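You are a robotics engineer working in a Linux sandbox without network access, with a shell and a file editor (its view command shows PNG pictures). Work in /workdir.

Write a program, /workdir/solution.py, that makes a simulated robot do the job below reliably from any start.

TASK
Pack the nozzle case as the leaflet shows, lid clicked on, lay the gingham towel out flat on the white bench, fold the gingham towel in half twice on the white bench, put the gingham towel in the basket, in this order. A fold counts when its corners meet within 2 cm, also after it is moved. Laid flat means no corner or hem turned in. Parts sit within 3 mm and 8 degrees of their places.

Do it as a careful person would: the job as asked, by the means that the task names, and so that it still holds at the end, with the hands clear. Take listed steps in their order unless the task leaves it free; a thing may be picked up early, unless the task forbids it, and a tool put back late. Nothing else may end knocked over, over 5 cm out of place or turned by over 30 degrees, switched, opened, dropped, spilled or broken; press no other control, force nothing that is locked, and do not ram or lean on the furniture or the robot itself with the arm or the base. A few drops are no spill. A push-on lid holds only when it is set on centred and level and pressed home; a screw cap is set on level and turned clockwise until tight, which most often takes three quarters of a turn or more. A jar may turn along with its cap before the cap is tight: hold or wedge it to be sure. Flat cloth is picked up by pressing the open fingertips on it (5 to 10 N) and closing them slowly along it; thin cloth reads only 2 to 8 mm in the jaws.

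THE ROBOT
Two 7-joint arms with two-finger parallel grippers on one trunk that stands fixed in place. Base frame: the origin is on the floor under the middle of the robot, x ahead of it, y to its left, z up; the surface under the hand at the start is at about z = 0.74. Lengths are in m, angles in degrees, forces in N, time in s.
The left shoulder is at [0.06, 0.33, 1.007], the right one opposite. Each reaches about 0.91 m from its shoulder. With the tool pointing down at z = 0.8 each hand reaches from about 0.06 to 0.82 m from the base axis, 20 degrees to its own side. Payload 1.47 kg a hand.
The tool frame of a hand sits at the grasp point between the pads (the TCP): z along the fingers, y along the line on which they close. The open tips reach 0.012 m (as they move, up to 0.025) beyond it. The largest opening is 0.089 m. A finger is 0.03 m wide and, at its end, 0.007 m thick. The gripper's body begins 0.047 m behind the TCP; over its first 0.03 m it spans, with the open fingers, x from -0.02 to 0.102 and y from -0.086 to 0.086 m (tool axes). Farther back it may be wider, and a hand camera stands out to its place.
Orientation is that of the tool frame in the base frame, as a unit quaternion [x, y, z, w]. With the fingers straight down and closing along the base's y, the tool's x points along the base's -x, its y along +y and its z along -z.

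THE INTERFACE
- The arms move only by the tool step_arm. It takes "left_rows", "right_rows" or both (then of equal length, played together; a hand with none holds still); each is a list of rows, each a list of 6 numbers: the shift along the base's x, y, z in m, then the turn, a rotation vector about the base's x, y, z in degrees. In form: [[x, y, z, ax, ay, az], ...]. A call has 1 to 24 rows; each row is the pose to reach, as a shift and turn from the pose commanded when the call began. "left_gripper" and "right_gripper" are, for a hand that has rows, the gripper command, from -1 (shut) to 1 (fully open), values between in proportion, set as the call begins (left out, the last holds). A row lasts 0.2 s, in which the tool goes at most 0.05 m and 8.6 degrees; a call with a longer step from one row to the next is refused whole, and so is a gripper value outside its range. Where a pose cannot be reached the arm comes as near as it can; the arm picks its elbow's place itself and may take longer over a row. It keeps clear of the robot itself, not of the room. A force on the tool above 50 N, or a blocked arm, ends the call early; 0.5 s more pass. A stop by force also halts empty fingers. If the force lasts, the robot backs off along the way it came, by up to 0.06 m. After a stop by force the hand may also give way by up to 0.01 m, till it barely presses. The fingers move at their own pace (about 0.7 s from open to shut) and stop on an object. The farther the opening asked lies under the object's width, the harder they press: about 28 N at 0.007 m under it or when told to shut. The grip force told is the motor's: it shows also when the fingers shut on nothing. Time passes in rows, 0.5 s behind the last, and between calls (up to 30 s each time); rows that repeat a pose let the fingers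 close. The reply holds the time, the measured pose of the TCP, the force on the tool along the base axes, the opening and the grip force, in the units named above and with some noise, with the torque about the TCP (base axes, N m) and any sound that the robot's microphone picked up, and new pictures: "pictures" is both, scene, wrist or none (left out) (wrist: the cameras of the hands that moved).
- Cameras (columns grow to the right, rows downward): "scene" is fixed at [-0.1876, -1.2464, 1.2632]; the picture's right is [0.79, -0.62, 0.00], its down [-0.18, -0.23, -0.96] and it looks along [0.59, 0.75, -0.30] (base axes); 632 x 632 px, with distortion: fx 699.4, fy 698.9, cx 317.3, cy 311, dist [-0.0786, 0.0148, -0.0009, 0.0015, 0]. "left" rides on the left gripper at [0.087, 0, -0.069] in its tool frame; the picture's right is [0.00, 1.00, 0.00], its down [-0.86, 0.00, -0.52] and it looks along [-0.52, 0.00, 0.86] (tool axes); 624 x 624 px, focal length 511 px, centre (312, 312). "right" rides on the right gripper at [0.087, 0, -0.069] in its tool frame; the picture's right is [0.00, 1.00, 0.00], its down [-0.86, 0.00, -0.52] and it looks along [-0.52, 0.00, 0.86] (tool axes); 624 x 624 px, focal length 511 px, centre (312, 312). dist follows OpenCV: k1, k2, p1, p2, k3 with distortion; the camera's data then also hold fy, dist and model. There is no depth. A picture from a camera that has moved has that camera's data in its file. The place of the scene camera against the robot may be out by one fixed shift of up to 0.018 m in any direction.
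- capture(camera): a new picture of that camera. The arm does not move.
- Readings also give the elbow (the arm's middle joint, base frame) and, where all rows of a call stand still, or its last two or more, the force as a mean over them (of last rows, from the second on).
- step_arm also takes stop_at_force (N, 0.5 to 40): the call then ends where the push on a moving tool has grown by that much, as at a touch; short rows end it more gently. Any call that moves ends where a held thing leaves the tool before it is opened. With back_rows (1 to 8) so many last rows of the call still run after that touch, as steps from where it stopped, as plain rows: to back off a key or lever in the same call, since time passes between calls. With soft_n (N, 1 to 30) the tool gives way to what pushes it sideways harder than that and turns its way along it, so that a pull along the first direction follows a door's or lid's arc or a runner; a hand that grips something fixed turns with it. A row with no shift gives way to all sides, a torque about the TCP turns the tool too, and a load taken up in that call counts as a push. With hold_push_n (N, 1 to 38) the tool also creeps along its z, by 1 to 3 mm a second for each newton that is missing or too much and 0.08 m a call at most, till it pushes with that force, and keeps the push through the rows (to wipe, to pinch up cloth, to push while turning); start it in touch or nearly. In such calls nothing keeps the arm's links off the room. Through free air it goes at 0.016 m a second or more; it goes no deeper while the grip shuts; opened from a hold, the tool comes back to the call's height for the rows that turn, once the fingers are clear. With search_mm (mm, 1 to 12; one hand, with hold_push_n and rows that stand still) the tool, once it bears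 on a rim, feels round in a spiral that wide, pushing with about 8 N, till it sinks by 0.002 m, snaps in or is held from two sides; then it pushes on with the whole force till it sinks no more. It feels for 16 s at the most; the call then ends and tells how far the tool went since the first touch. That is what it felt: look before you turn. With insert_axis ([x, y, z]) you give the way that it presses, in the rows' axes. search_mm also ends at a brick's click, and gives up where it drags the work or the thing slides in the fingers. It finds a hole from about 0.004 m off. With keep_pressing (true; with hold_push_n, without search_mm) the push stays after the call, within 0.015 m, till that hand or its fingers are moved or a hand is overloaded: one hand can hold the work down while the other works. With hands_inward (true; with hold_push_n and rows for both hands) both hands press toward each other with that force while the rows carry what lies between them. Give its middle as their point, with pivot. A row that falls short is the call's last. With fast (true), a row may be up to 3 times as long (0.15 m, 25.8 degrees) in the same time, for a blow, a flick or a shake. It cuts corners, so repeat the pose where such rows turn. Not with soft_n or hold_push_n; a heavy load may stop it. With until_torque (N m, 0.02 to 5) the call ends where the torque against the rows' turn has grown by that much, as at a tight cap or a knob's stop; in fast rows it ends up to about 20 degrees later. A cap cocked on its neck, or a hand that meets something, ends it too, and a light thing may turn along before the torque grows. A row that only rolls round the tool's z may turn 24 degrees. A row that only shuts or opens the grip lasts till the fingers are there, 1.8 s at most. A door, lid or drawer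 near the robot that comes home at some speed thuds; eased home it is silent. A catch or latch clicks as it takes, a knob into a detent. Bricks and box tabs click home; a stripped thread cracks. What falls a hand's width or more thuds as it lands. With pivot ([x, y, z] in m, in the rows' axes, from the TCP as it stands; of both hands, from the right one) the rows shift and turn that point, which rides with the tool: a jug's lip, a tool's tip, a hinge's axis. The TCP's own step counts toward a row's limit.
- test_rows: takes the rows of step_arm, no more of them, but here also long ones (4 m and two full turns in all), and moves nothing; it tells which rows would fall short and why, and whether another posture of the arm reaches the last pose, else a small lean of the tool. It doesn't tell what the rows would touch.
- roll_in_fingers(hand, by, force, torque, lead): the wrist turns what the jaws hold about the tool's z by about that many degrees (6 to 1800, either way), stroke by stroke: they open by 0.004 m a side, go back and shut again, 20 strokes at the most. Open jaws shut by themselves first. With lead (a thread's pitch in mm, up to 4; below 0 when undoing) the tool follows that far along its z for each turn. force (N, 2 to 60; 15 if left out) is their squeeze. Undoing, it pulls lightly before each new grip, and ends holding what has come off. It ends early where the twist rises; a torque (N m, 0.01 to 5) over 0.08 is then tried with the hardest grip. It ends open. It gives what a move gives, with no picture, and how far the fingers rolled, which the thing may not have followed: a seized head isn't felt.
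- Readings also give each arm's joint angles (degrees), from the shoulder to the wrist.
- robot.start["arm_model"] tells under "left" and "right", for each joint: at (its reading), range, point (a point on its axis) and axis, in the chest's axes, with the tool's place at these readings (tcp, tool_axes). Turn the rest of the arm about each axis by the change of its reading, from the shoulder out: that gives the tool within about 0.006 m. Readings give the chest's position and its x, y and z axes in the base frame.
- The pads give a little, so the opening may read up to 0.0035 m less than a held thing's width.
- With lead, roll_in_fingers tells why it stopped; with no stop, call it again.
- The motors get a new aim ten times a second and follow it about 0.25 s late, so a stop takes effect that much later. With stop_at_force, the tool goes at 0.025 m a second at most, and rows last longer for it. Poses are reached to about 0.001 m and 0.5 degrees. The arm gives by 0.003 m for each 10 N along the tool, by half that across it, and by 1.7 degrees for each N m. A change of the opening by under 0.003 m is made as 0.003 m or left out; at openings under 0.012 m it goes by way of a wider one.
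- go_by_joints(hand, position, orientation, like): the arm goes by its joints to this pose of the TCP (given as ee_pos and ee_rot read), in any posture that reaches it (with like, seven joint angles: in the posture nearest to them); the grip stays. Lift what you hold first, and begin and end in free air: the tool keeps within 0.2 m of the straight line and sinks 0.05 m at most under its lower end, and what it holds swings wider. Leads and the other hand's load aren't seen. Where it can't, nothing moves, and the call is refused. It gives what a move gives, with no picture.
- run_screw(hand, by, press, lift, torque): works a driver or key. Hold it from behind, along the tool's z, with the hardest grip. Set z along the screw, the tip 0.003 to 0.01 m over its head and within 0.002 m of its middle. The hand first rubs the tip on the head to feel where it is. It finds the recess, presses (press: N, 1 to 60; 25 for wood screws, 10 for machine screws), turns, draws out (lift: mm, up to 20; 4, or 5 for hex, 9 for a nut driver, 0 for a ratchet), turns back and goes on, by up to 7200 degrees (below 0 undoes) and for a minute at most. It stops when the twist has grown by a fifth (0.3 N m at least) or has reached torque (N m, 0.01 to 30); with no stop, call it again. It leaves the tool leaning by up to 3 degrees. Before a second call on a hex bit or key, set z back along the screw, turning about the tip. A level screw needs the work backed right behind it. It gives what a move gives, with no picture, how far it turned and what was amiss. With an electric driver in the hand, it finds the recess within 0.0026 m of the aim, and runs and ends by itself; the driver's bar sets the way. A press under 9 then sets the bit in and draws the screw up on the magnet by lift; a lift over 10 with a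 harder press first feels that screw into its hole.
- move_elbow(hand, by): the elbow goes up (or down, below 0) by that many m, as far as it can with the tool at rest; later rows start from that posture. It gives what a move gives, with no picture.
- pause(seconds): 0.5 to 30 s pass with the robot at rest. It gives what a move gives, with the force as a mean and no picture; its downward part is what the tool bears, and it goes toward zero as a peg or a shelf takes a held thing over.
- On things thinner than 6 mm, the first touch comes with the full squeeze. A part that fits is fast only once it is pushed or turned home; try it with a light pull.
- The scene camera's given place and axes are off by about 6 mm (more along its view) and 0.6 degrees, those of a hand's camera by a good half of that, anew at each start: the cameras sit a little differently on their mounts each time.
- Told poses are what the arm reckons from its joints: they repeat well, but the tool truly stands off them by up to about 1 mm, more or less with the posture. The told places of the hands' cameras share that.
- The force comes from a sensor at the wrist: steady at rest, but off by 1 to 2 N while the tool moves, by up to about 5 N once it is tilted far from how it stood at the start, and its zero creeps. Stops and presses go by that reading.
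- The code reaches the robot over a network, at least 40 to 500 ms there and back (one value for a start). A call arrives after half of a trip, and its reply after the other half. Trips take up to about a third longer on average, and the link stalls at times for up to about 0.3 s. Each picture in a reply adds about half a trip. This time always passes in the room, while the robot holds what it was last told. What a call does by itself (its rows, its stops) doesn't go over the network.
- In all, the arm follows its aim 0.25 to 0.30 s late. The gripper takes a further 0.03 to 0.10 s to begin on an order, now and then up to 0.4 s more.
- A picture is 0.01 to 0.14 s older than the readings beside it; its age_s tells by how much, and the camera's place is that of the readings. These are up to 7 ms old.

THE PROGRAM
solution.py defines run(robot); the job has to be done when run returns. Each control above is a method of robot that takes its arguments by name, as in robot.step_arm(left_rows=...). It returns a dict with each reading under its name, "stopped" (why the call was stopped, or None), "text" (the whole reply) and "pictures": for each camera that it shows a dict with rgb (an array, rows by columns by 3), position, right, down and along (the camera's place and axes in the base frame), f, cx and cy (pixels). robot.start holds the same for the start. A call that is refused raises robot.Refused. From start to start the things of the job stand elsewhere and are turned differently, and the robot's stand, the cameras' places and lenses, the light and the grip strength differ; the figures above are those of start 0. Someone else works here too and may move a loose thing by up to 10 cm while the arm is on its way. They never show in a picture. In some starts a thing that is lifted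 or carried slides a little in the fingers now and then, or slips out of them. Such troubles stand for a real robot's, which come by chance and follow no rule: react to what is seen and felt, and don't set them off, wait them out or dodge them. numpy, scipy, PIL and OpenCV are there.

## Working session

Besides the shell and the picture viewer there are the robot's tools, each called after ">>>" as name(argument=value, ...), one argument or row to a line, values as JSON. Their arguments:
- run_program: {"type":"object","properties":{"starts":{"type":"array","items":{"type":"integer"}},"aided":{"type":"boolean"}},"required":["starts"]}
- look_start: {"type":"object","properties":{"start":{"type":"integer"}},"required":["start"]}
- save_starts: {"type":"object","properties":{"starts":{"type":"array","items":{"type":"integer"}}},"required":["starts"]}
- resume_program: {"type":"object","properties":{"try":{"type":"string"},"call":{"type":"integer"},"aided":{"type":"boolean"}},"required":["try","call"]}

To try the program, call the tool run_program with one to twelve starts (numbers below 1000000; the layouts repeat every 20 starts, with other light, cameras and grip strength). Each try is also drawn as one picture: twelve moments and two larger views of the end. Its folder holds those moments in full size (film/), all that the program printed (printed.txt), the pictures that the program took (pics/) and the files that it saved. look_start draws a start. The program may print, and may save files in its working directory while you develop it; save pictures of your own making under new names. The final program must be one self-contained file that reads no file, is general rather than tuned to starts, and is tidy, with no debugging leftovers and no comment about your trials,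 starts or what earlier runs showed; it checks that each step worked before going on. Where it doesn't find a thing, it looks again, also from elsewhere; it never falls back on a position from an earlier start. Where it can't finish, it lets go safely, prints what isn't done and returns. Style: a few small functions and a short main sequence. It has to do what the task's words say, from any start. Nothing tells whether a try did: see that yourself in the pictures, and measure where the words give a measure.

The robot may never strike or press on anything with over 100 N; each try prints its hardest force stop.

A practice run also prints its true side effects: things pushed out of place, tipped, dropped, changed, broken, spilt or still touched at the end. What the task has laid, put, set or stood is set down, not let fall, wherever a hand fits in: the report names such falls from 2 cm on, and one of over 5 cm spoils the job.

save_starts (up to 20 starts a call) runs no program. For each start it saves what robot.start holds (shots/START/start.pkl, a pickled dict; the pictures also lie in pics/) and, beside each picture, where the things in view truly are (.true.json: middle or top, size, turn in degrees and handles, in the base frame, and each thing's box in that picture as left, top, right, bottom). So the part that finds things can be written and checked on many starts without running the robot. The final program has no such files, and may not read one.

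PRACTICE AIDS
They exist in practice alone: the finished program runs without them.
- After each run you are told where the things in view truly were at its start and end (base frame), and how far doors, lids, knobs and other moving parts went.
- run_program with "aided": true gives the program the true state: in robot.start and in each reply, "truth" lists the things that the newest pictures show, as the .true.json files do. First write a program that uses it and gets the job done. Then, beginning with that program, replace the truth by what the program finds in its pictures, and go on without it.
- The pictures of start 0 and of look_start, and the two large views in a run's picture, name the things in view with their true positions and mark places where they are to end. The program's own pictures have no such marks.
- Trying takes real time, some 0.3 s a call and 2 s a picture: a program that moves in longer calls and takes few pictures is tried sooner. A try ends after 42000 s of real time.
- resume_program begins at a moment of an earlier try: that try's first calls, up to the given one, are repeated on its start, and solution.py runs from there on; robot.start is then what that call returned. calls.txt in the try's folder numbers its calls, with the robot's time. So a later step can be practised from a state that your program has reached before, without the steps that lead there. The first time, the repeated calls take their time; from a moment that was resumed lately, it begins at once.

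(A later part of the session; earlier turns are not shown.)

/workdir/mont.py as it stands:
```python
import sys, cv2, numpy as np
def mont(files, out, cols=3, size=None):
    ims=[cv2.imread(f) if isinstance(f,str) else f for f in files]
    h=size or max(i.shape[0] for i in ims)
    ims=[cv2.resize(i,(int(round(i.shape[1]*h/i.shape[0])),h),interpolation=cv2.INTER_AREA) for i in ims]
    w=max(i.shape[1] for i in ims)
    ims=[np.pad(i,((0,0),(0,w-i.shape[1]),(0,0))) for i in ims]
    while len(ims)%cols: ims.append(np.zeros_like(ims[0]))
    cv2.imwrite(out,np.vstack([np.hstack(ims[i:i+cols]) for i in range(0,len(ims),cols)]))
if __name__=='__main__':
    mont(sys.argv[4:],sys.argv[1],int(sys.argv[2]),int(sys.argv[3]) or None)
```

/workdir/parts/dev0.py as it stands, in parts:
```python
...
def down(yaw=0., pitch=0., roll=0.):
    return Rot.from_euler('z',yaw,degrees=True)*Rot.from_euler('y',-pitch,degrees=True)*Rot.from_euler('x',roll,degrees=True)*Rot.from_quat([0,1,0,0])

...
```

>>> run_program(
  starts=[3,8],
  aided=true,
)

```text
start 3: the program ran to its end; ended at 24 s after 17 calls; force stops 0; side effects: nz towel is still touched; picture: runs/003_start3/film.png
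truly, at the start (base frame, m): nozzle case middle [0.501, -0.38, 0.76], turned -90.0 degrees; large piping nozzle middle [0.416, -0.315, 0.764], turned -90.0 degrees; large piping nozzle middle [0.351, -0.358, 0.764], turned -90.0 degrees; large piping nozzle middle [0.416, -0.401, 0.764], turned -90.0 degrees; large piping nozzle middle [0.351, -0.444, 0.764], turned -90.0 degrees; small piping nozzle middle [0.351, -0.315, 0.759], turned -90.0 degrees; small piping nozzle middle [0.416, -0.358, 0.759], turned -90.0 degrees; small piping nozzle middle [0.351, -0.401, 0.759], turned -90.0 degrees; small piping nozzle middle [0.416, -0.444, 0.759], turned -90.0 degrees; nozzle case lid middle [0.586, -0.38, 0.769], turned -90.0 degrees; gingham towel middle [0.454, -0.027, 0.762], its own corners [[0.441, -0.002, 0.741], [0.523, -0.15, 0.745], [0.374, -0.132, 0.741], [0.417, 0.143, 0.761]], 21% lying open; white bench top [0.596, -0.005, 0.74], turned -90.0 degrees; basket top [0.452, 0.423, 0.745], turned -82.0 degrees; draining tray middle [0.461, -0.38, 0.744], turned -90.0 degrees; nozzle leaflet middle [0.792, 0.028, 0.873], turned -95.0 degrees; basket middle [0.452, 0.423, 0.762], turned -82.0 degrees
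truly, at the end (base frame, m): nozzle case middle [0.501, -0.38, 0.76], turned -90.0 degrees; large piping nozzle middle [0.416, -0.315, 0.764], turned -90.0 degrees; large piping nozzle middle [0.351, -0.358, 0.764], turned -90.0 degrees; large piping nozzle middle [0.416, -0.401, 0.764], turned -90.0 degrees; large piping nozzle middle [0.351, -0.444, 0.764], turned -90.0 degrees; small piping nozzle middle [0.351, -0.315, 0.759], turned -90.0 degrees; small piping nozzle middle [0.416, -0.358, 0.759], turned -90.0 degrees; small piping nozzle middle [0.351, -0.401, 0.759], turned -90.0 degrees; small piping nozzle middle [0.416, -0.444, 0.759], turned -90.0 degrees; nozzle case lid middle [0.586, -0.38, 0.769], turned -90.0 degrees; gingham towel middle [0.454, 0.047, 0.967], its own corners [[0.519, 0.071, 0.945], [0.499, 0.039, 0.741], [0.419, 0.049, 0.805], [0.414, 0.05, 1.205]], 10% lying open; white bench top [0.596, -0.005, 0.74], turned -90.0 degrees; basket top [0.452, 0.423, 0.745], turned -82.0 degrees; draining tray middle [0.461, -0.38, 0.744], turned -90.0 degrees
STOP stopped in row 8 (left hand): the force on the tool changed by as much as was asked; the commanded pose now lies on the row's line, as far along as the tool got
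touch t 9.8 left [0.4204, 0.1353, 0.7661] F [0.2, 0.2, 1.5] open 0.0403 gf 0.0
push t 11.2 left [0.4208, 0.1343, 0.7656] F [-0.5, -0.1, 5.8] open 0.0407 gf 0.9
shut t 13.4 left [0.4212, 0.1333, 0.7665] F [-0.3, 0.1, 7.7] open 0.0037 gf 22.1
lift t 14.6 left [0.4182, 0.1363, 0.8465] F [0.0, 0.0, -0.1] open 0.0033 gf 22.3
[{'name': 'gingham towel', 'centre': [0.454, -0.008, 0.769], 'corners': [[0.529, -0.135, 0.754], [0.468, 0.132, 0.797], [0.412, 0.137, 0.831], [0.371, -0.109, 0.741]], 'top_z': 0.847, 'own_corners': [[0.447, 0.016, 0.741], [0.521, -0.146, 0.748], [0.371, -0.109, 0.741], [0.412, 0.137, 0.831]], 'lies_open': 0.2}] 109.69087409973145
up t 18.9 left [0.42, 0.0502, 1.22] F [0.4, -0.1, -0.6] open 0.0033 gf 21.7
[{'name': 'gingham towel', 'centre': [0.453, 0.045, 0.967], 'corners': [[0.526, -0.007, 0.791], [0.535, 0.076, 0.751], [0.355, 0.073, 0.923], [0.353, 0.026, 0.89]], 'top_z': 1.22, 'own_corners': [[0.52, 0.065, 0.945], [0.499, 0.039, 0.741], [0.422, 0.045, 0.804], [0.414, 0.05, 1.205]], 'lies_open': 0.1}] 157.2616958618164
time_s: 23.2
left_ee_pos: [0.4201, 0.0503, 1.2198]
left_ee_rot: [0.001, 1.0, 0.003, -0.002]
left_contact_force: [-0.1, 0.2, -0.2]
left_wrist_torque: [-0.03, 0.02, -0.01]
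left_opening: 0.0033
left_gripper_force: 21.9
left_joint angles: [27.3, 4.7, 11.7, 68.7, -1.2, 107.1, -141.5]
left_elbow: [0.122, 0.2859, 1.2949]
right_ee_pos: [0.42, -0.3301, 0.9999]
right_ee_rot: [0.642, -0.64, -0.299, -0.299]
right_contact_force: [0.1, -0.3, -0.1]
right_wrist_torque: [-0.07, 0.04, 0.05]
right_opening: 0.0888
right_gripper_force: 0.0
right_joint angles: [-38.4, -8.9, 10.2, 129.4, 43.9, 89.8, 48.5]
right_elbow: [0.0701, -0.326, 1.3039]
right joints allow a turn about the tool's z of: [120.0, -220.0]
chest position: [-0.0, 0.0001, 1.0069]
chest axes: [[1.0, 0.0001, 0.0001], [-0.0001, 1.0, 0.0], [-0.0001, 0.0, 1.0]]
real 1798677829.9180365 208.89719009399414

start 8: the program ran to its end; ended at 22 s after 23 calls; force stops 0; side effects: none; picture: runs/003_start8/film.png
truly, at the start (base frame, m): nozzle case middle [0.501, -0.28, 0.76], turned -90.0 degrees; large piping nozzle middle [0.416, -0.216, 0.764], turned -90.0 degrees; large piping nozzle middle [0.351, -0.259, 0.764], turned -90.0 degrees; large piping nozzle middle [0.416, -0.302, 0.764], turned -90.0 degrees; large piping nozzle middle [0.351, -0.345, 0.764], turned -90.0 degrees; small piping nozzle middle [0.351, -0.216, 0.759], turned -90.0 degrees; small piping nozzle middle [0.416, -0.259, 0.759], turned -90.0 degrees; small piping nozzle middle [0.351, -0.302, 0.759], turned -90.0 degrees; small piping nozzle middle [0.416, -0.345, 0.759], turned -90.0 degrees; nozzle case lid middle [0.586, -0.28, 0.769], turned -90.0 degrees; gingham towel middle [0.454, 0.073, 0.762], its own corners [[0.441, 0.097, 0.741], [0.523, -0.05, 0.745], [0.374, -0.032, 0.741], [0.417, 0.243, 0.761]], 21% lying open; white bench top [0.596, 0.095, 0.74], turned -90.0 degrees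; basket top [0.427, 0.479, 0.745], turned -92.0 degrees; draining tray middle [0.461, -0.28, 0.744], turned -90.0 degrees
truly, at the end (base frame, m): nozzle case middle [0.502, -0.279, 0.76], turned -90.0 degrees; large piping nozzle middle [0.514, -0.223, 0.776], turned -90.0 degrees; large piping nozzle middle [0.351, -0.259, 0.764], turned -90.0 degrees; large piping nozzle middle [0.416, -0.302, 0.764], turned -90.0 degrees; large piping nozzle middle [0.351, -0.345, 0.764], turned -90.0 degrees; small piping nozzle middle [0.351, -0.216, 0.759], turned -90.0 degrees; small piping nozzle middle [0.416, -0.259, 0.759], turned -90.0 degrees; small piping nozzle middle [0.351, -0.302, 0.759], turned -90.0 degrees; small piping nozzle middle [0.416, -0.345, 0.759], turned -90.0 degrees; nozzle case lid middle [0.586, -0.28, 0.769], turned -90.0 degrees; gingham towel middle [0.454, 0.073, 0.762], its own corners [[0.441, 0.097, 0.741], [0.523, -0.05, 0.745], [0.374, -0.032, 0.741], [0.417, 0.243, 0.761]], 21% lying open; white bench top [0.596, 0.095, 0.74], turned -90.0 degrees; basket top [0.427, 0.479, 0.745], turned -92.0 degrees; draining tray middle [0.461, -0.28, 0.744], turned -90.0 degrees; nozzle leaflet middle [0.785, 0.098, 0.873], turned -98.0 degrees
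2161, 0.8302] F [0.0, 0.3, 0.4] open 0.0213 gf 22.5
[{'name': 'large piping nozzle', 'centre': [0.416, -0.216, 0.817], 'size': [0.025, 0.025, 0.04], 'yaw': -90.0, 'tilt': 0, 'foot_top_z': [0.797, 0.837]}, {'name': 'large piping nozzle', 'centre': [0.351, -0.259, 0.764], 'size': [0.025, 0.025, 0.04], 'yaw': -90.0, 'tilt': 0, 'foot_top_z': [0.744, 0.784]}, {'name': 'large piping nozzle', 'centre': [0.416, -0.302, 0.764], 'size': [0.025, 0.025, 0.04], 'yaw': -90.0, 'tilt': 0, 'foot_top_z': [0.744, 0.784]}, {'name': 'large piping nozzle', 'centre': [0.351, -0.345, 0.764], 'size': [0.025, 0.025, 0.04], 'yaw': -90.0, 'tilt': 0, 'foot_top_z': [0.744, 0.784]}]
 t 16.2 right [0.5149, -0.2224, 0.8191] F [-0.4, -0.1, 0.3] open 0.0213 gf 21.5
STOP stopped in row 10 (right hand): the force on the tool changed by as much as was asked; the commanded pose now lies on the row's line, as far along as the tool got
 t 19.1 right [0.5142, -0.2235, 0.7894] F [-0.5, 0.1, 0.6] open 0.0213 gf 22.1
open t 20.4 right [0.5142, -0.2236, 0.7894] F [-0.4, 0.2, -0.1] open 0.0283 gf 0.1
[{'name': 'large piping nozzle', 'centre': [0.514, -0.223, 0.776], 'size': [0.025, 0.025, 0.04], 'yaw': -90.0, 'tilt': 0, 'foot_top_z': [0.756, 0.796]}, {'name': 'large piping nozzle', 'centre': [0.351, -0.259, 0.764], 'size': [0.025, 0.025, 0.04], 'yaw': -90.0, 'tilt': 0, 'foot_top_z': [0.744, 0.784]}, {'name': 'large piping nozzle', 'centre': [0.416, -0.302, 0.764], 'size': [0.025, 0.025, 0.04], 'yaw': -90.0, 'tilt': 0, 'foot_top_z': [0.744, 0.784]}, {'name': 'large piping nozzle', 'centre': [0.351, -0.345, 0.764], 'size': [0.025, 0.025, 0.04], 'yaw': -90.0, 'tilt': 0, 'foot_top_z': [0.744, 0.784]}]
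time_s: 21.5
left_ee_pos: [0.3795, 0.0956, 1.0724]
left_ee_rot: [0.0, 1.0, 0.0, 0.0]
left_contact_force: [-0.5, 0.2, -0.2]
left_wrist_torque: [-0.03, -0.08, 0.0]
left_opening: 0.0888
left_gripper_force: 0.0
left_joint angles: [48.1, -16.3, -10.2, 116.1, -2.8, 80.0, -141.2]
left_elbow: [0.045, 0.3611, 1.3028]
right_ee_pos: [0.5136, -0.222, 0.8499]
right_ee_rot: [1.0, 0.0, -0.002, 0.002]
right_contact_force: [-0.3, -0.1, 0.3]
right_wrist_torque: [0.02, -0.04, 0.0]
right_opening: 0.0283
right_gripper_force: 0.0
right_joint angles: [39.5, 9.9, -26.5, 126.8, 6.0, 44.7, 9.0]
right_elbow: [0.149, -0.287, 1.2881]
right joints allow a turn about the tool's z of: [200.0, -190.0]
chest position: [0.0001, 0.0, 1.007]
chest axes: [[1.0, 0.0, 0.0], [0.0, 1.0, 0.0], [0.0, 0.0, 1.0]]
real 1798677830.848573 88.36330604553223
```

```bash
cd /workdir; ls runs/003_start3/pics/*.png runs/003_start8/pics/*.png | xargs -n1 basename | tr '\n' ' '; cd runs/003_start3/pics; python3 /workdir/mont.py /workdir/v/a.png 3 624 $(ls *.png | grep -v ^000 | grep -v 011_scene | head -9) ../film/11*.png; cd ../../003_start8/pics;  python3 /workdir/mont.py /workdir/v/b.png 3 560 $(ls *right.png | grep -v ^000 | head -9)
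```

```text
000_left.png 000_right.png 000_scene.png 002_left.png 004_left.png 007_left.png 013_left.png 014_scene.png 016_scene.png 017_left.png 019_right.png 000_left.png 000_right.png 000_scene.png 004_right.png 006_right.png 007_scene.png 009_right.png 011_right.png 015_right.png 016_right.png 017_scene.png 019_right.png 021_right.png 025_right.png 026_right.png 
```

View /workdir/v/a.png

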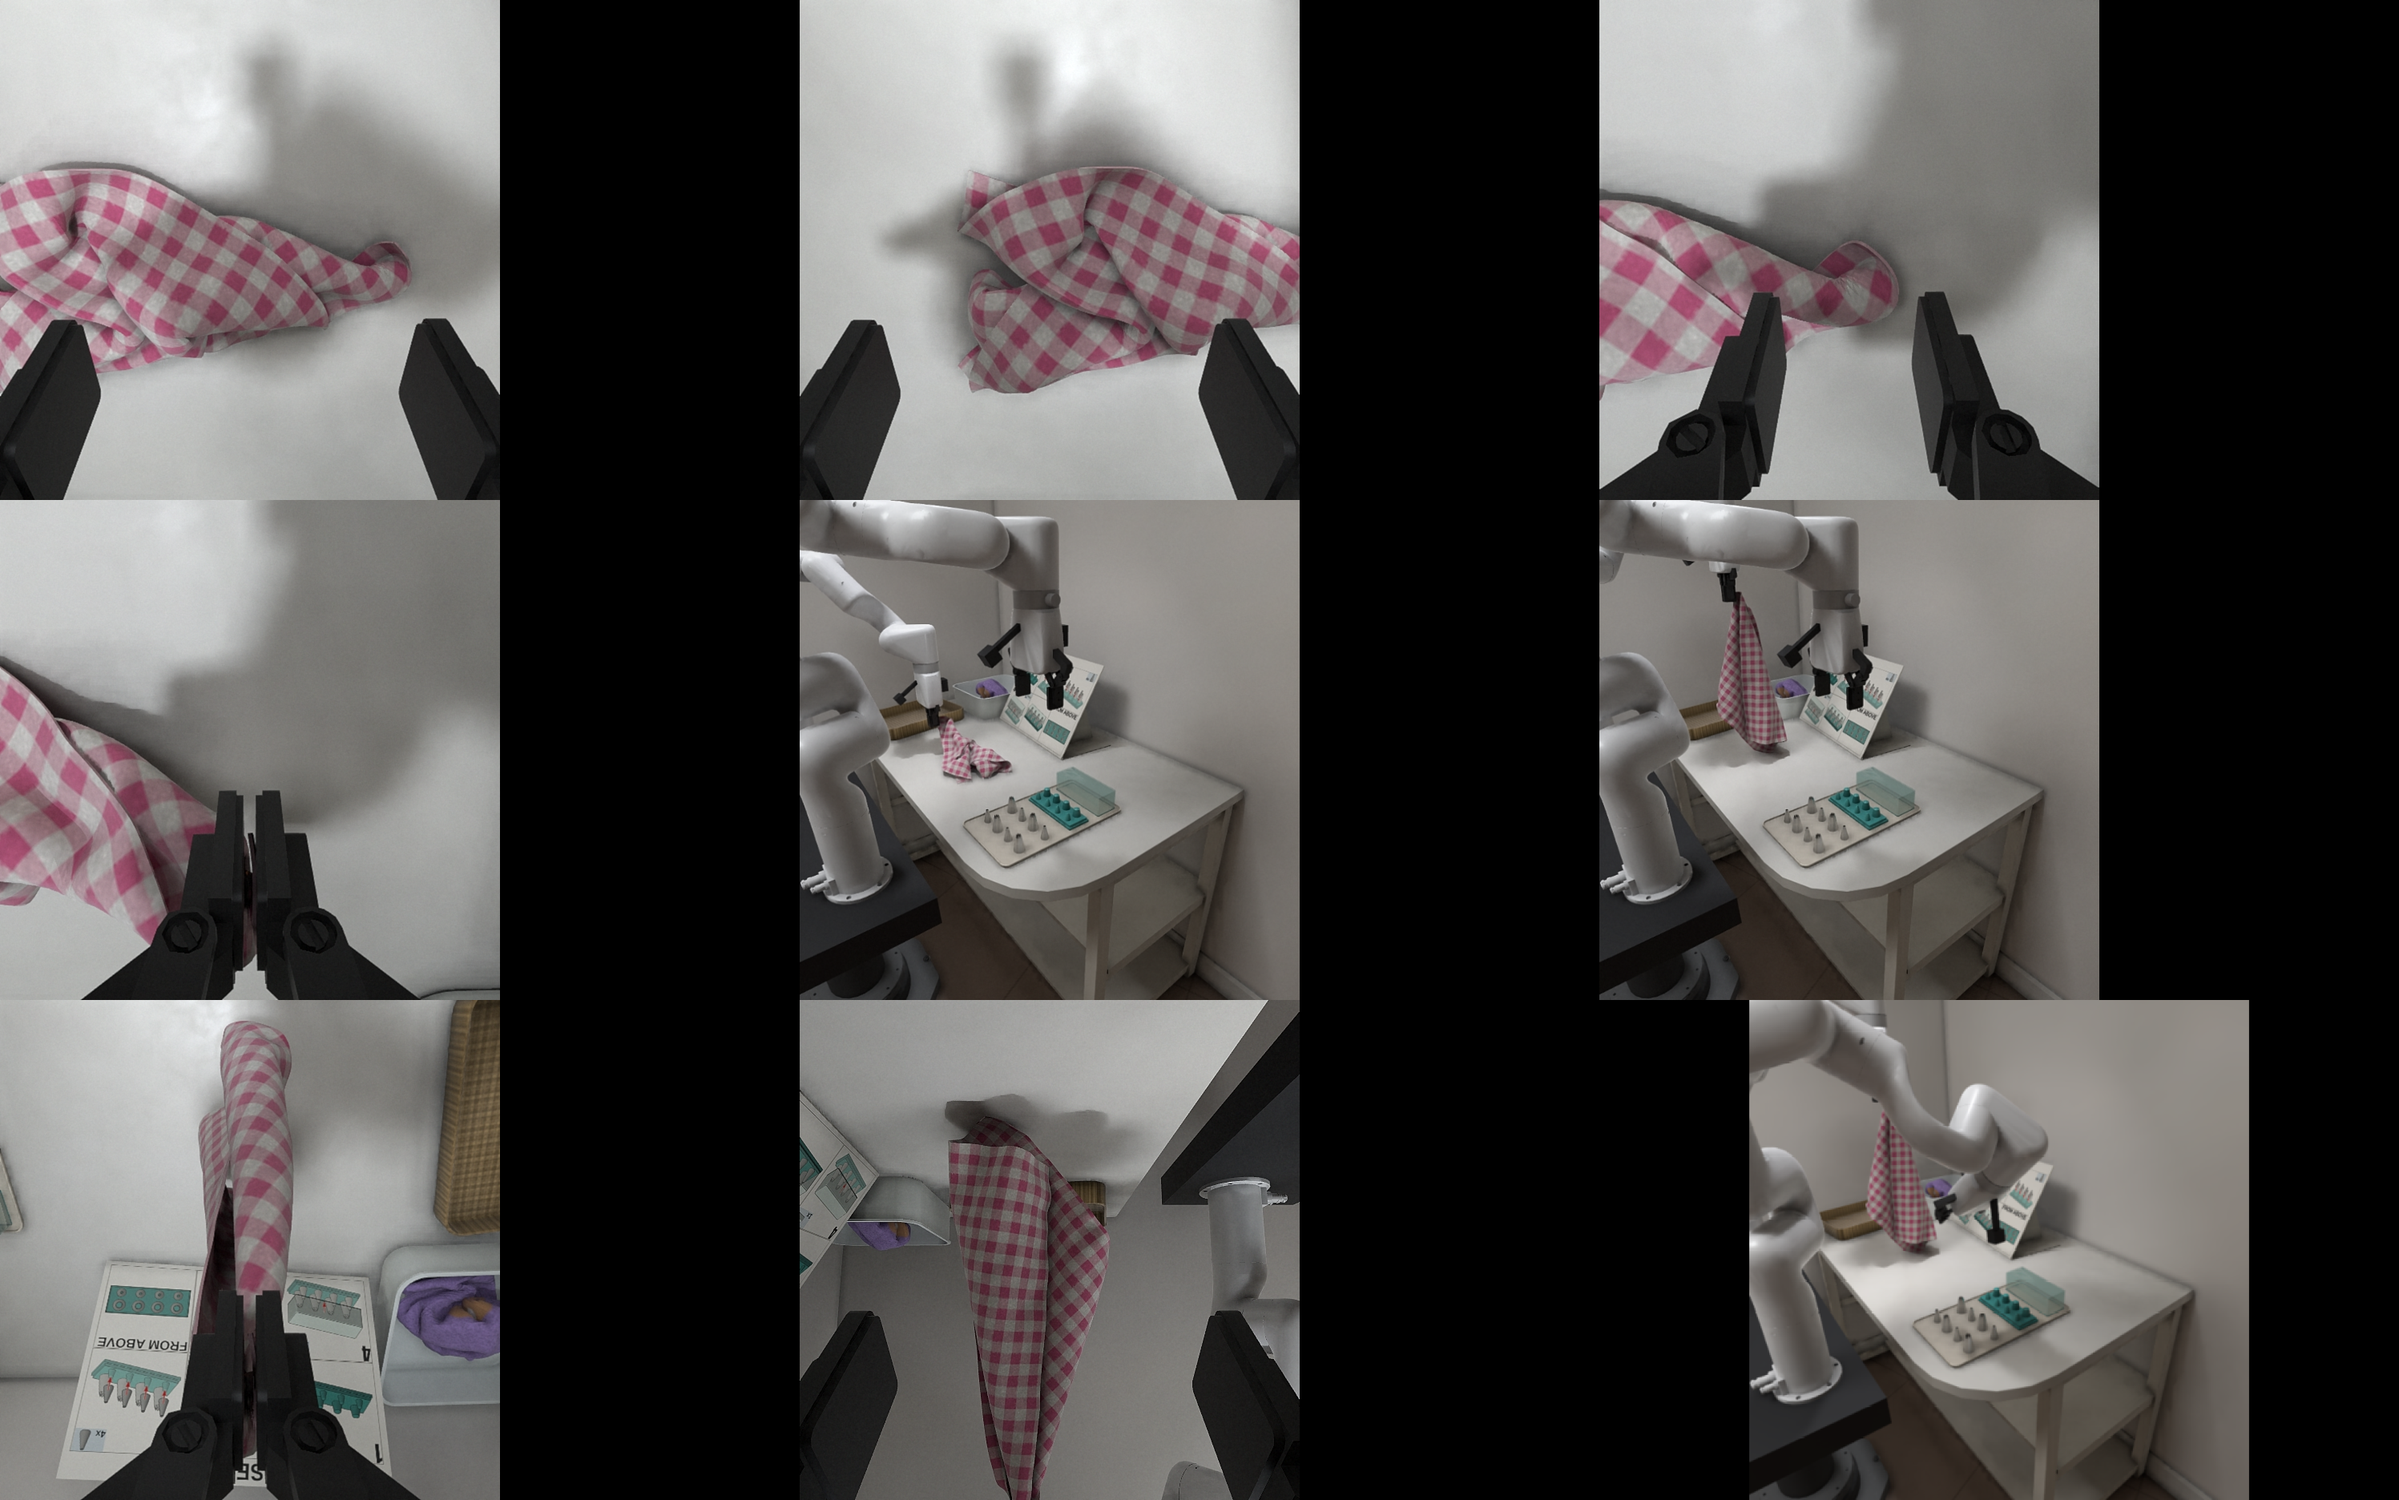

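View /workdir/v/b.png

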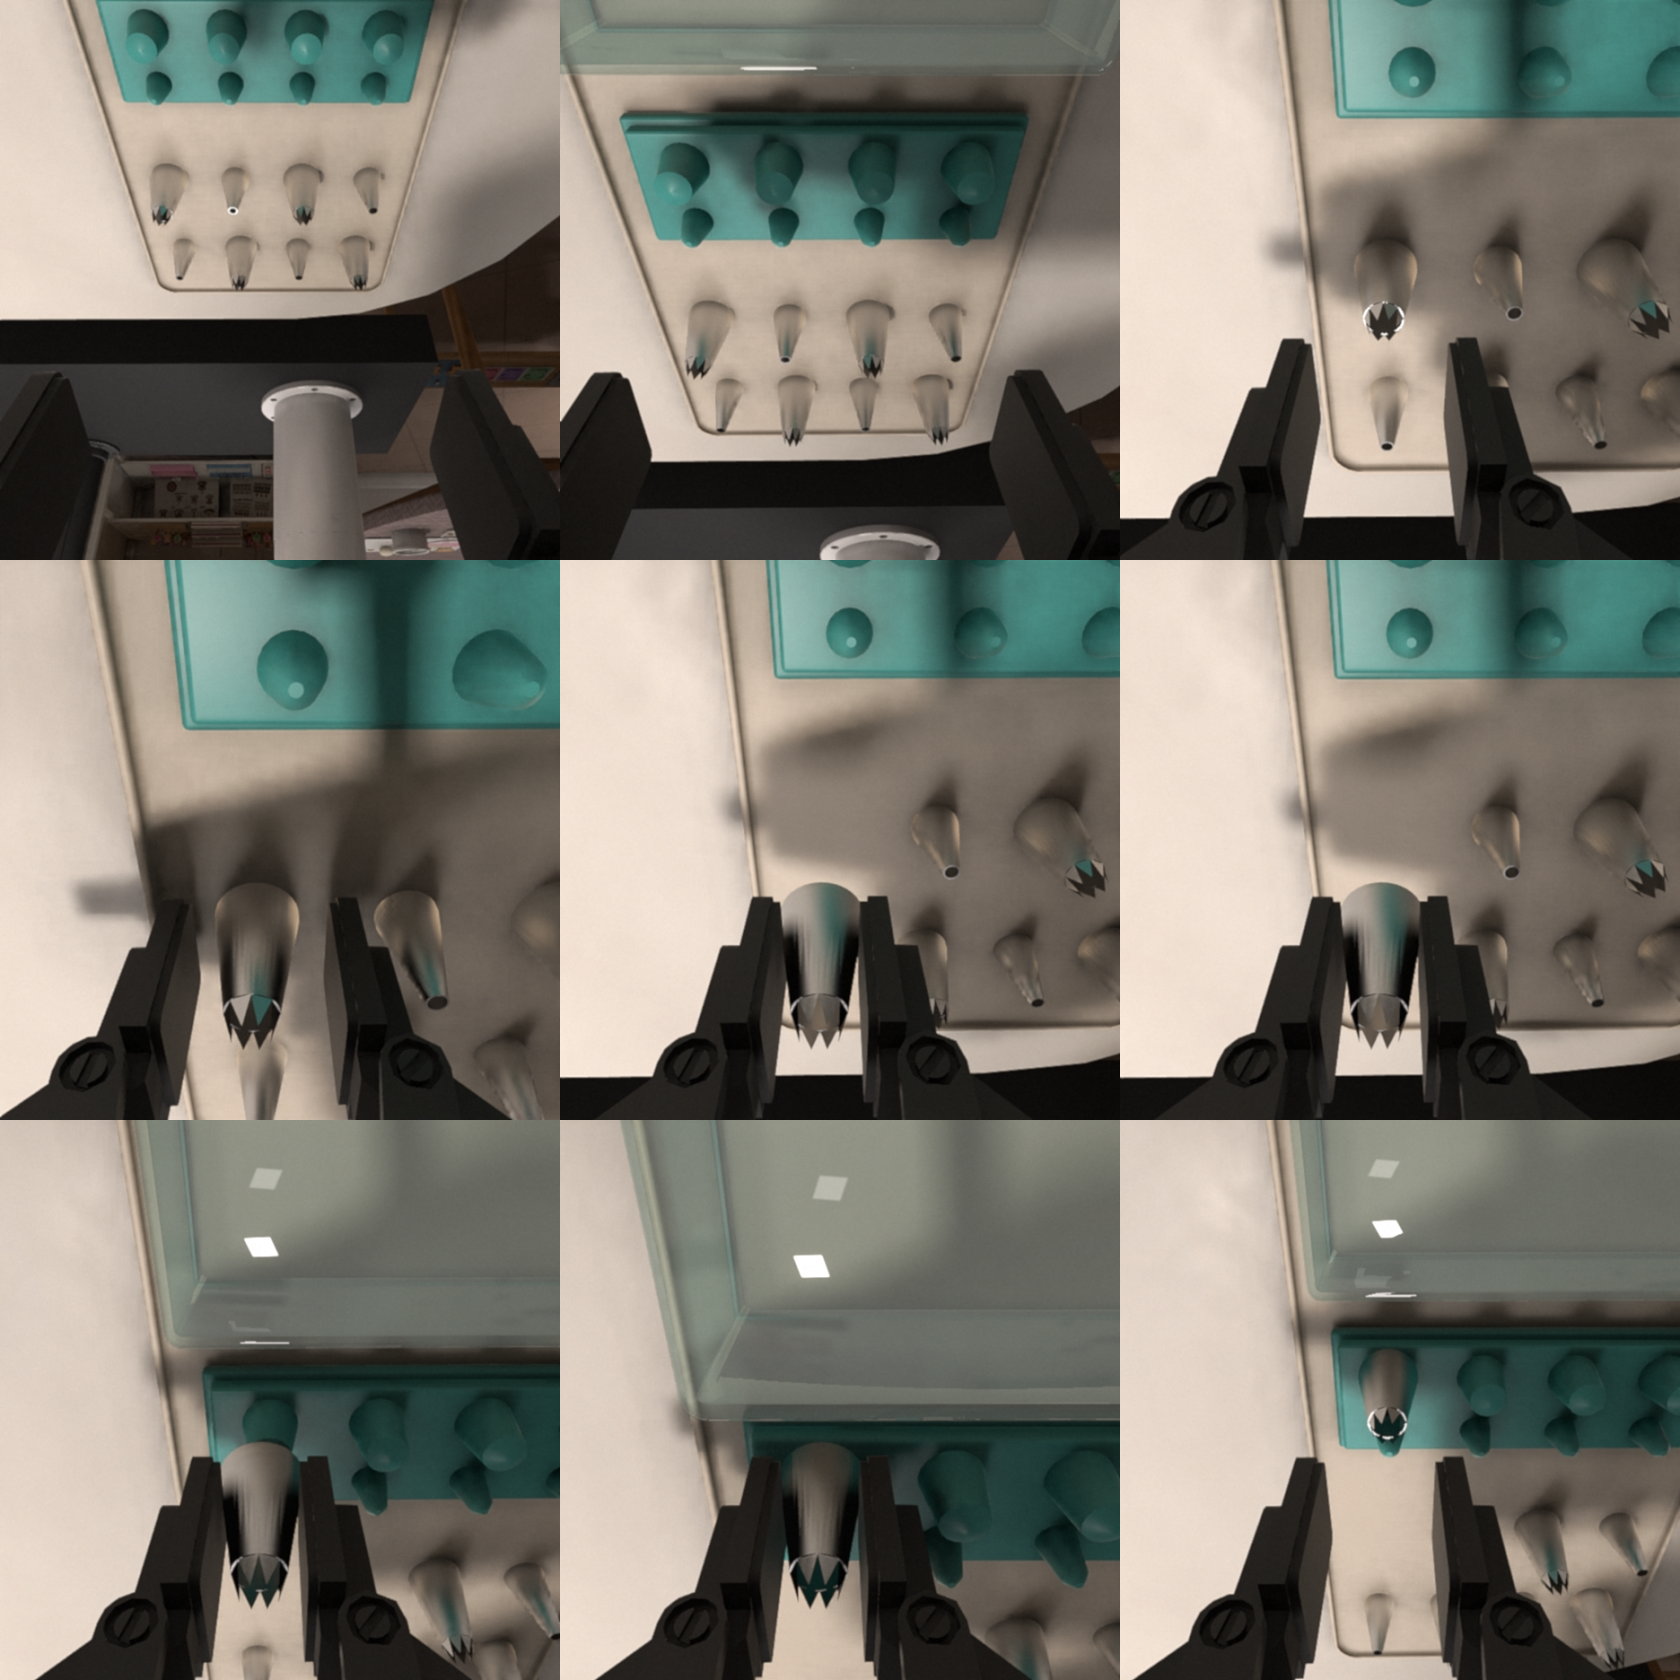

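```bash
cd /workdir
cat > parts/motion.py <<'E'
import numpy as np
import cv2
from scipy.spatial.transform import Rotation

BENCH = 0.74
MAX_OPEN = 0.089
HANDS = ("left", "right")


def unit(angle):
    return np.array([np.cos(np.radians(angle)), np.sin(np.radians(angle))])


def heading(v):
    return np.degrees(np.arctan2(v[1], v[0]))


def wrap(angle, period=360.0, about=0.0):
    return about + (angle - about + period / 2) % period - period / 2


def pose(xy, z, yaw, pitch=0.0, roll=0.0):
    """Tool pose; the camera faces towards yaw, and a pitch of -31 makes it look straight down."""
    return np.array([xy[0], xy[1], z, yaw, pitch, roll], float)


def rotation(p):
    return Rotation.from_euler("ZYX", [p[3], -p[4], p[5]], degrees=True) * Rotation.from_quat([0, 1, 0, 0])


def tip_reach(opening):
    """How far the fingertips stand beyond the TCP at this opening."""
    return np.sqrt(0.055 ** 2 - (opening / 2 - 0.009) ** 2) - 0.030


class Arms:
    """Absolute poses on top of the robot's relative rows."""

    def __init__(self, robot):
        self.robot, self.last = robot, robot.start
        self.aim = {}
        for hand in HANDS:
            wrist = self.last[hand + "_joint angles"][6]
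            self.aim[hand] = pose((0, 0), 0, 180 - wrist if hand == "right" else 180 + wrist)
            self.aim[hand] = self.measured(hand)

    def measured(self, hand):
        turn = Rotation.from_quat(self.last[hand + "_ee_rot"]) * Rotation.from_quat([0, 1, 0, 0]).inv()
        yaw, pitch, roll = turn.as_euler("ZYX", degrees=True)
        return np.r_[self.last[hand + "_ee_pos"], wrap(yaw, about=self.aim[hand][3]), -pitch, roll]

    def opening(self, hand):
        return self.last[hand + "_opening"]

    def force(self, hand):
        return np.array(self.last[hand + "_contact_force"])

    def play(self, rows, width=None, **options):
        """Plays equally long lists of poses; returns why it stopped early, if it did."""
        for first in range(0, len(next(iter(rows.values()))), 24):
            call = dict(options)
            for hand, poses in rows.items():
                aim, part = self.aim[hand], poses[first:first + 24]
                call[hand + "_rows"] = [
                    np.r_[p[:3] - aim[:3], (rotation(p) * rotation(aim).inv()).as_rotvec(degrees=True)].tolist()
                    for p in part]
                self.aim[hand] = part[-1].copy()
                if width is not None:
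                    call[hand + "_gripper"] = float(np.clip(2 * width / MAX_OPEN - 1, -1, 1))
            self.last = self.robot.step_arm(**call)
            for hand in rows:
                now = self.measured(hand)
                if self.last["stopped"] or "hold_push_n" in options:
                    self.aim[hand] = now
            if self.last["stopped"]:
                return self.last["stopped"]

    def move(self, paths, step=0.048, rest=0, **options):
        """Moves one or both hands in straight lines through a pose or a list of poses."""
        ways = {hand: np.vstack([self.aim[hand], path]) for hand, path in paths.items()}
        rows = {hand: [] for hand in ways}
        for leg in range(1, len(next(iter(ways.values())))):
            spans = [way[leg] - way[leg - 1] for way in ways.values()]
            count = max(max(np.linalg.norm(s[:3]) / step, np.linalg.norm(s[3:]) / 8) for s in spans)
            for hand, way in ways.items():
                rows[hand] += list(np.linspace(way[leg - 1], way[leg], max(int(np.ceil(count)), 1) + 1)[1:])
        return self.play({hand: r + r[-1:] * rest for hand, r in rows.items()}, **options)

    def shift(self, hands, by, **options):
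        return self.move({hand: self.aim[hand] + np.r_[by, 0, 0, 0] for hand in hands}, **options)

    def hold(self, hands, rows=1, **options):
        return self.play({hand: [self.aim[hand]] * rows for hand in hands}, **options)
E
cat > parts/devutil.py <<'E'
import pickle, os, time
np.set_printoptions(precision=4, suppress=True, linewidth=200)
START=int(os.getcwd().split('start')[-1].split('_')[0]) if 'start' in os.getcwd() else -1
T0=time.time()
_n=[0]
def snap(a,cam,tag=''):
    r=a.robot.capture(camera=cam); _n[0]+=1
    p=dict(r['pictures'][cam]); p['truth']=r.get('truth'); p['last']={k:v for k,v in a.last.items() if k not in('pictures','truth','text','arm_model')}
    name=f'{_n[0]:03d}_{cam}_{tag}'
    cv2.imwrite(name+'.png',p['rgb'][...,::-1]); q=dict(p); q.pop('rgb'); pickle.dump(q,open(name+'.pkl','wb'))
    return p
def things(p,name): return [t for t in p['truth'] if t['name']==name]
def say(a,tag,hands=HANDS):
    l=a.last
    print(f"{tag} t={l['time_s']} real={time.time()-T0:.0f}", *[f"| {h[0]} {np.array(l[h+'_ee_pos'])} F{l[h+'_contact_force']} o={l[h+'_opening']}" for h in hands], '| STOP '+l['stopped'][:70] if l['stopped'] else '', *[x for x in l['text'].split('\n') if not x.startswith(('left','right','chest','time','stopped'))], flush=True)
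def towel(p,tag=''):
    t=things(p,'gingham towel')
    if t: print('   towel',tag,t[0]['own_corners'],'top',t[0]['top_z'],'open',t[0]['lies_open'], {k:v for k,v in t[0].items() if k not in ('name','centre','corners','own_corners','top_z','lies_open')},flush=True); return np.array(t[0]['own_corners'])
E
cat > exp2.py <<'E'
exec(open('/workdir/parts/motion.py').read()); exec(open('/workdir/parts/devutil.py').read())
R=('right',)
def nozzles(a,T):
    case=[t for t in T if t['name']=='nozzle case'][0]; c=np.array(case['centre'][:2])
    a.move({'right':pose(c+[-0.08,0],1.0,180,-31)},rest=1); say(a,'survey',R); p=snap(a,'right','survey')
    for yaw in (90,270):
        a.move({'right':pose(c+0.03*unit(yaw),0.90,yaw,-15)},rest=1); p=snap(a,'right','cal')
    a.move({'right':pose(c+[-0.06,0],0.90,180,-25)},rest=1); p=snap(a,'right','cal')
    known={}
    def upd(p):
        for n in ('nozzle case','nozzle case lid'):
            if things(p,n): known[n]=things(p,n)[0]
    upd({'truth':T})
    for kind,off,zg,w in (('large',0.013,0.778,0.034),('small',-0.014,0.776,0.028)):
        for k in range(4):
            p=snap(a,'scene','s') if False else p
            upd(p)
            N=[np.array(t['centre']) for t in things(p,kind+' piping nozzle') if t['foot_top_z'][0]<0.75]
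            if not N:
                a.move({'right':pose(c+[-0.08,0],1.0,180,-31)},rest=1); p=snap(a,'right','survey')
                N=[np.array(t['centre']) for t in things(p,kind+' piping nozzle') if t['foot_top_z'][0]<0.75]
            n=max(N,key=lambda q:q[0]); yaw=known['nozzle case']['yaw']+270
            a.move({'right':pose(n,0.835,yaw)},width=w); p=snap(a,'right','hover')
            N=[np.array(t['centre']) for t in things(p,kind+' piping nozzle') if t['foot_top_z'][0]<0.75]
            m=min(N,key=lambda q:np.linalg.norm(q-n))
            if np.linalg.norm(m-n)>0.002: print('nozzle moved',n,m); a.move({'right':pose(m,0.835,yaw)}); n=m
            a.move({'right':pose(n,zg,yaw)}); a.hold(R,width=0); say(a,'grip',R)
            def peg():
                cs=known['nozzle case']; u=unit(cs['yaw']+90); return np.array(cs['centre'][:2])+off*u+(0.057-0.038*k)*unit(cs['yaw']+180)
            g=peg(); zc=zg+0.06
            a.move({'right':[pose(n,zc,yaw),pose(g,zc,yaw)]}); say(a,'carry',R); p=snap(a,'right','carry'); upd(p)
            print('   held',[ (np.round(np.array(t['centre'])-a.last['right_ee_pos'],4),t['tilt']) for t in things(p,kind+' piping nozzle') if t['centre'][2]>0.79 or t['tilt']>2])
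            if np.linalg.norm(peg()-g)>0.002: print('case moved'); g=peg(); yaw=known['nozzle case']['yaw']+270; a.move({'right':pose(g,zc,yaw)})
            a.move({'right':pose(g,zg+0.036,yaw)})
            a.move({'right':pose(g,zg+0.008,yaw)},step=0.005,stop_at_force=3); say(a,'seat',R)
            a.hold(R,width=a.opening('right')+0.007)
            a.move({'right':pose(g,0.85,yaw)}); p=snap(a,'right','after')
            print('   seated',[ (np.round(np.array(t['centre'])-[*g,0],4),t['tilt']) for t in things(p,kind+' piping nozzle') if np.linalg.norm(t['centre'][:2]-g)<0.015])
    a.move({'right':pose(c+[-0.02,0],0.93,180,-31)},rest=1,width=0.089); p=snap(a,'right','packed'); upd(p)
    lid=known['nozzle case lid']; l=np.array(lid['centre'][:2]); yaw=lid['yaw']+180
    a.move({'right':pose(l,0.87,yaw)},rest=1); p=snap(a,'right','lidhover'); upd(p)
    lid=known['nozzle case lid']; l=np.array(lid['centre'][:2]); yaw=lid['yaw']+180
    a.move({'right':[pose(l,0.83,yaw),pose(l,0.79,yaw)]},width=0.075); a.hold(R,width=0); say(a,'lidgrip',R); snap(a,'right','lidgrip')
    cs=known['nozzle case']; c=np.array(cs['centre'][:2]); y2=cs['yaw']+180
    a.move({'right':[pose(l,0.855,yaw),pose(c,0.855,y2)]},rest=1); say(a,'lidcarry',R); p=snap(a,'right','lidcarry'); upd(p); print(known)
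    cs=known['nozzle case']; c=np.array(cs['centre'][:2])+{0:[0,0],1:[0.0015,0],2:[0,0.002],3:[0,0],4:[-0.001,-0.001],5:[0,0]}[START%20%6]; y2=cs['yaw']+180
    a.move({'right':pose(c,0.812,y2)},step=0.02,rest=1); say(a,'lidnear',R); snap(a,'right','lidnear')
    a.move({'right':pose(c,0.785,y2)},step=0.003,stop_at_force=4); say(a,'lidtouch',R); p=snap(a,'right','lidtouch'); print(things(p,'nozzle case lid'),things(p,'nozzle case'))
    for f in (10,20,30,38):
        a.hold(R,rows=6,hold_push_n=f); say(a,f'push{f}',R)
        if 'click' in a.last['text']: break
    p=snap(a,'right','lidpush'); print(things(p,'nozzle case lid'),things(p,'nozzle case'))
    a.hold(R,width=0.08); a.move({'right':pose(c,0.88,y2)}); p=snap(a,'right','lidafter'); print(things(p,'nozzle case lid'),things(p,'nozzle case'))
    a.move({'right':pose(c+[-0.03,0],0.85,180,0)}); p=snap(a,'right','lidside')
def pinch(a,hands,push=6):
    a.hold(hands,rows=4,hold_push_n=push); say(a,'push')
    a.hold(hands,rows=4,hold_push_n=push,width=0); say(a,'shut')
def cloth(a,T,v):
    tw=[t for t in T if t['name']=='gingham towel'][0]; C=np.array(tw['own_corners']); m=np.array(tw['centre'][:2])
    bench=[t for t in T if t['name']=='white bench'][0]['top']; front=bench[0]-0.34; yc=bench[1]-0.02
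    def top(tag):
        a.move({'left':pose((front+0.17,yc+0.03),1.16,180,-31),'right':pose((front+0.15,yc-0.33),1.0,180)},rest=1,width=0.089); say(a,'top'); p=snap(a,'left',tag); return towel(p,tag)
    C=top('start')
    YL,YR=[(270,90),(180,180),(225,135)][v%3]
    pl=C[3,:2]+[0.004,-0.004]; pr=C[2,:2]+[0.008,0.008]
    a.move({'left':pose(pl,0.84,YL),'right':pose(pr,0.84,YR)},width=0.04)
    a.move({'left':pose(pl,0.769,YL),'right':pose(pr,0.769,YR)})
    pinch(a,HANDS)
    x=front+0.2
    def both(x,z,w,yl=None): return {'left':pose((x,yc+w/2),z,YL),'right':pose((x,yc-w/2),z,YR)}
    a.move({'left':[pose(pl,0.85,YL),both(x,1.12,0.32)['left']],'right':[pose(pr,0.85,YR),both(x,1.12,0.32)['right']]},rest=2); say(a,'up'); towel(snap(a,'scene','up'))
    a.move(both(x,1.12,0.46),step=0.01,stop_at_force=3); say(a,'taut'); towel(snap(a,'scene','taut')); snap(a,'right','taut')
    w=a.aim['left'][1]-a.aim['right'][1]-0.008
    xs=front+0.35
    path=[both(xs,1.12,w),both(xs,1.05,w),both(xs-0.12,0.93,w),both(front+0.07,0.80,w),both(front+0.03,0.772,w)]
    a.move({h:[q[h] for q in path] for h in HANDS},step=0.03); say(a,'laid'); towel(snap(a,'scene','laid'))
    a.hold(HANDS,width=0.035); a.shift(HANDS,(0,0,0.08))
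    top('flat')
def run(robot):
    a=Arms(robot); T=robot.start['truth']; print(a.aim)
    if START<100: nozzles(a,T)
    else: cloth(a,T,START%100)
    say(a,'end')
E
cp exp2.py solution.py
```

```text
(no output)
```

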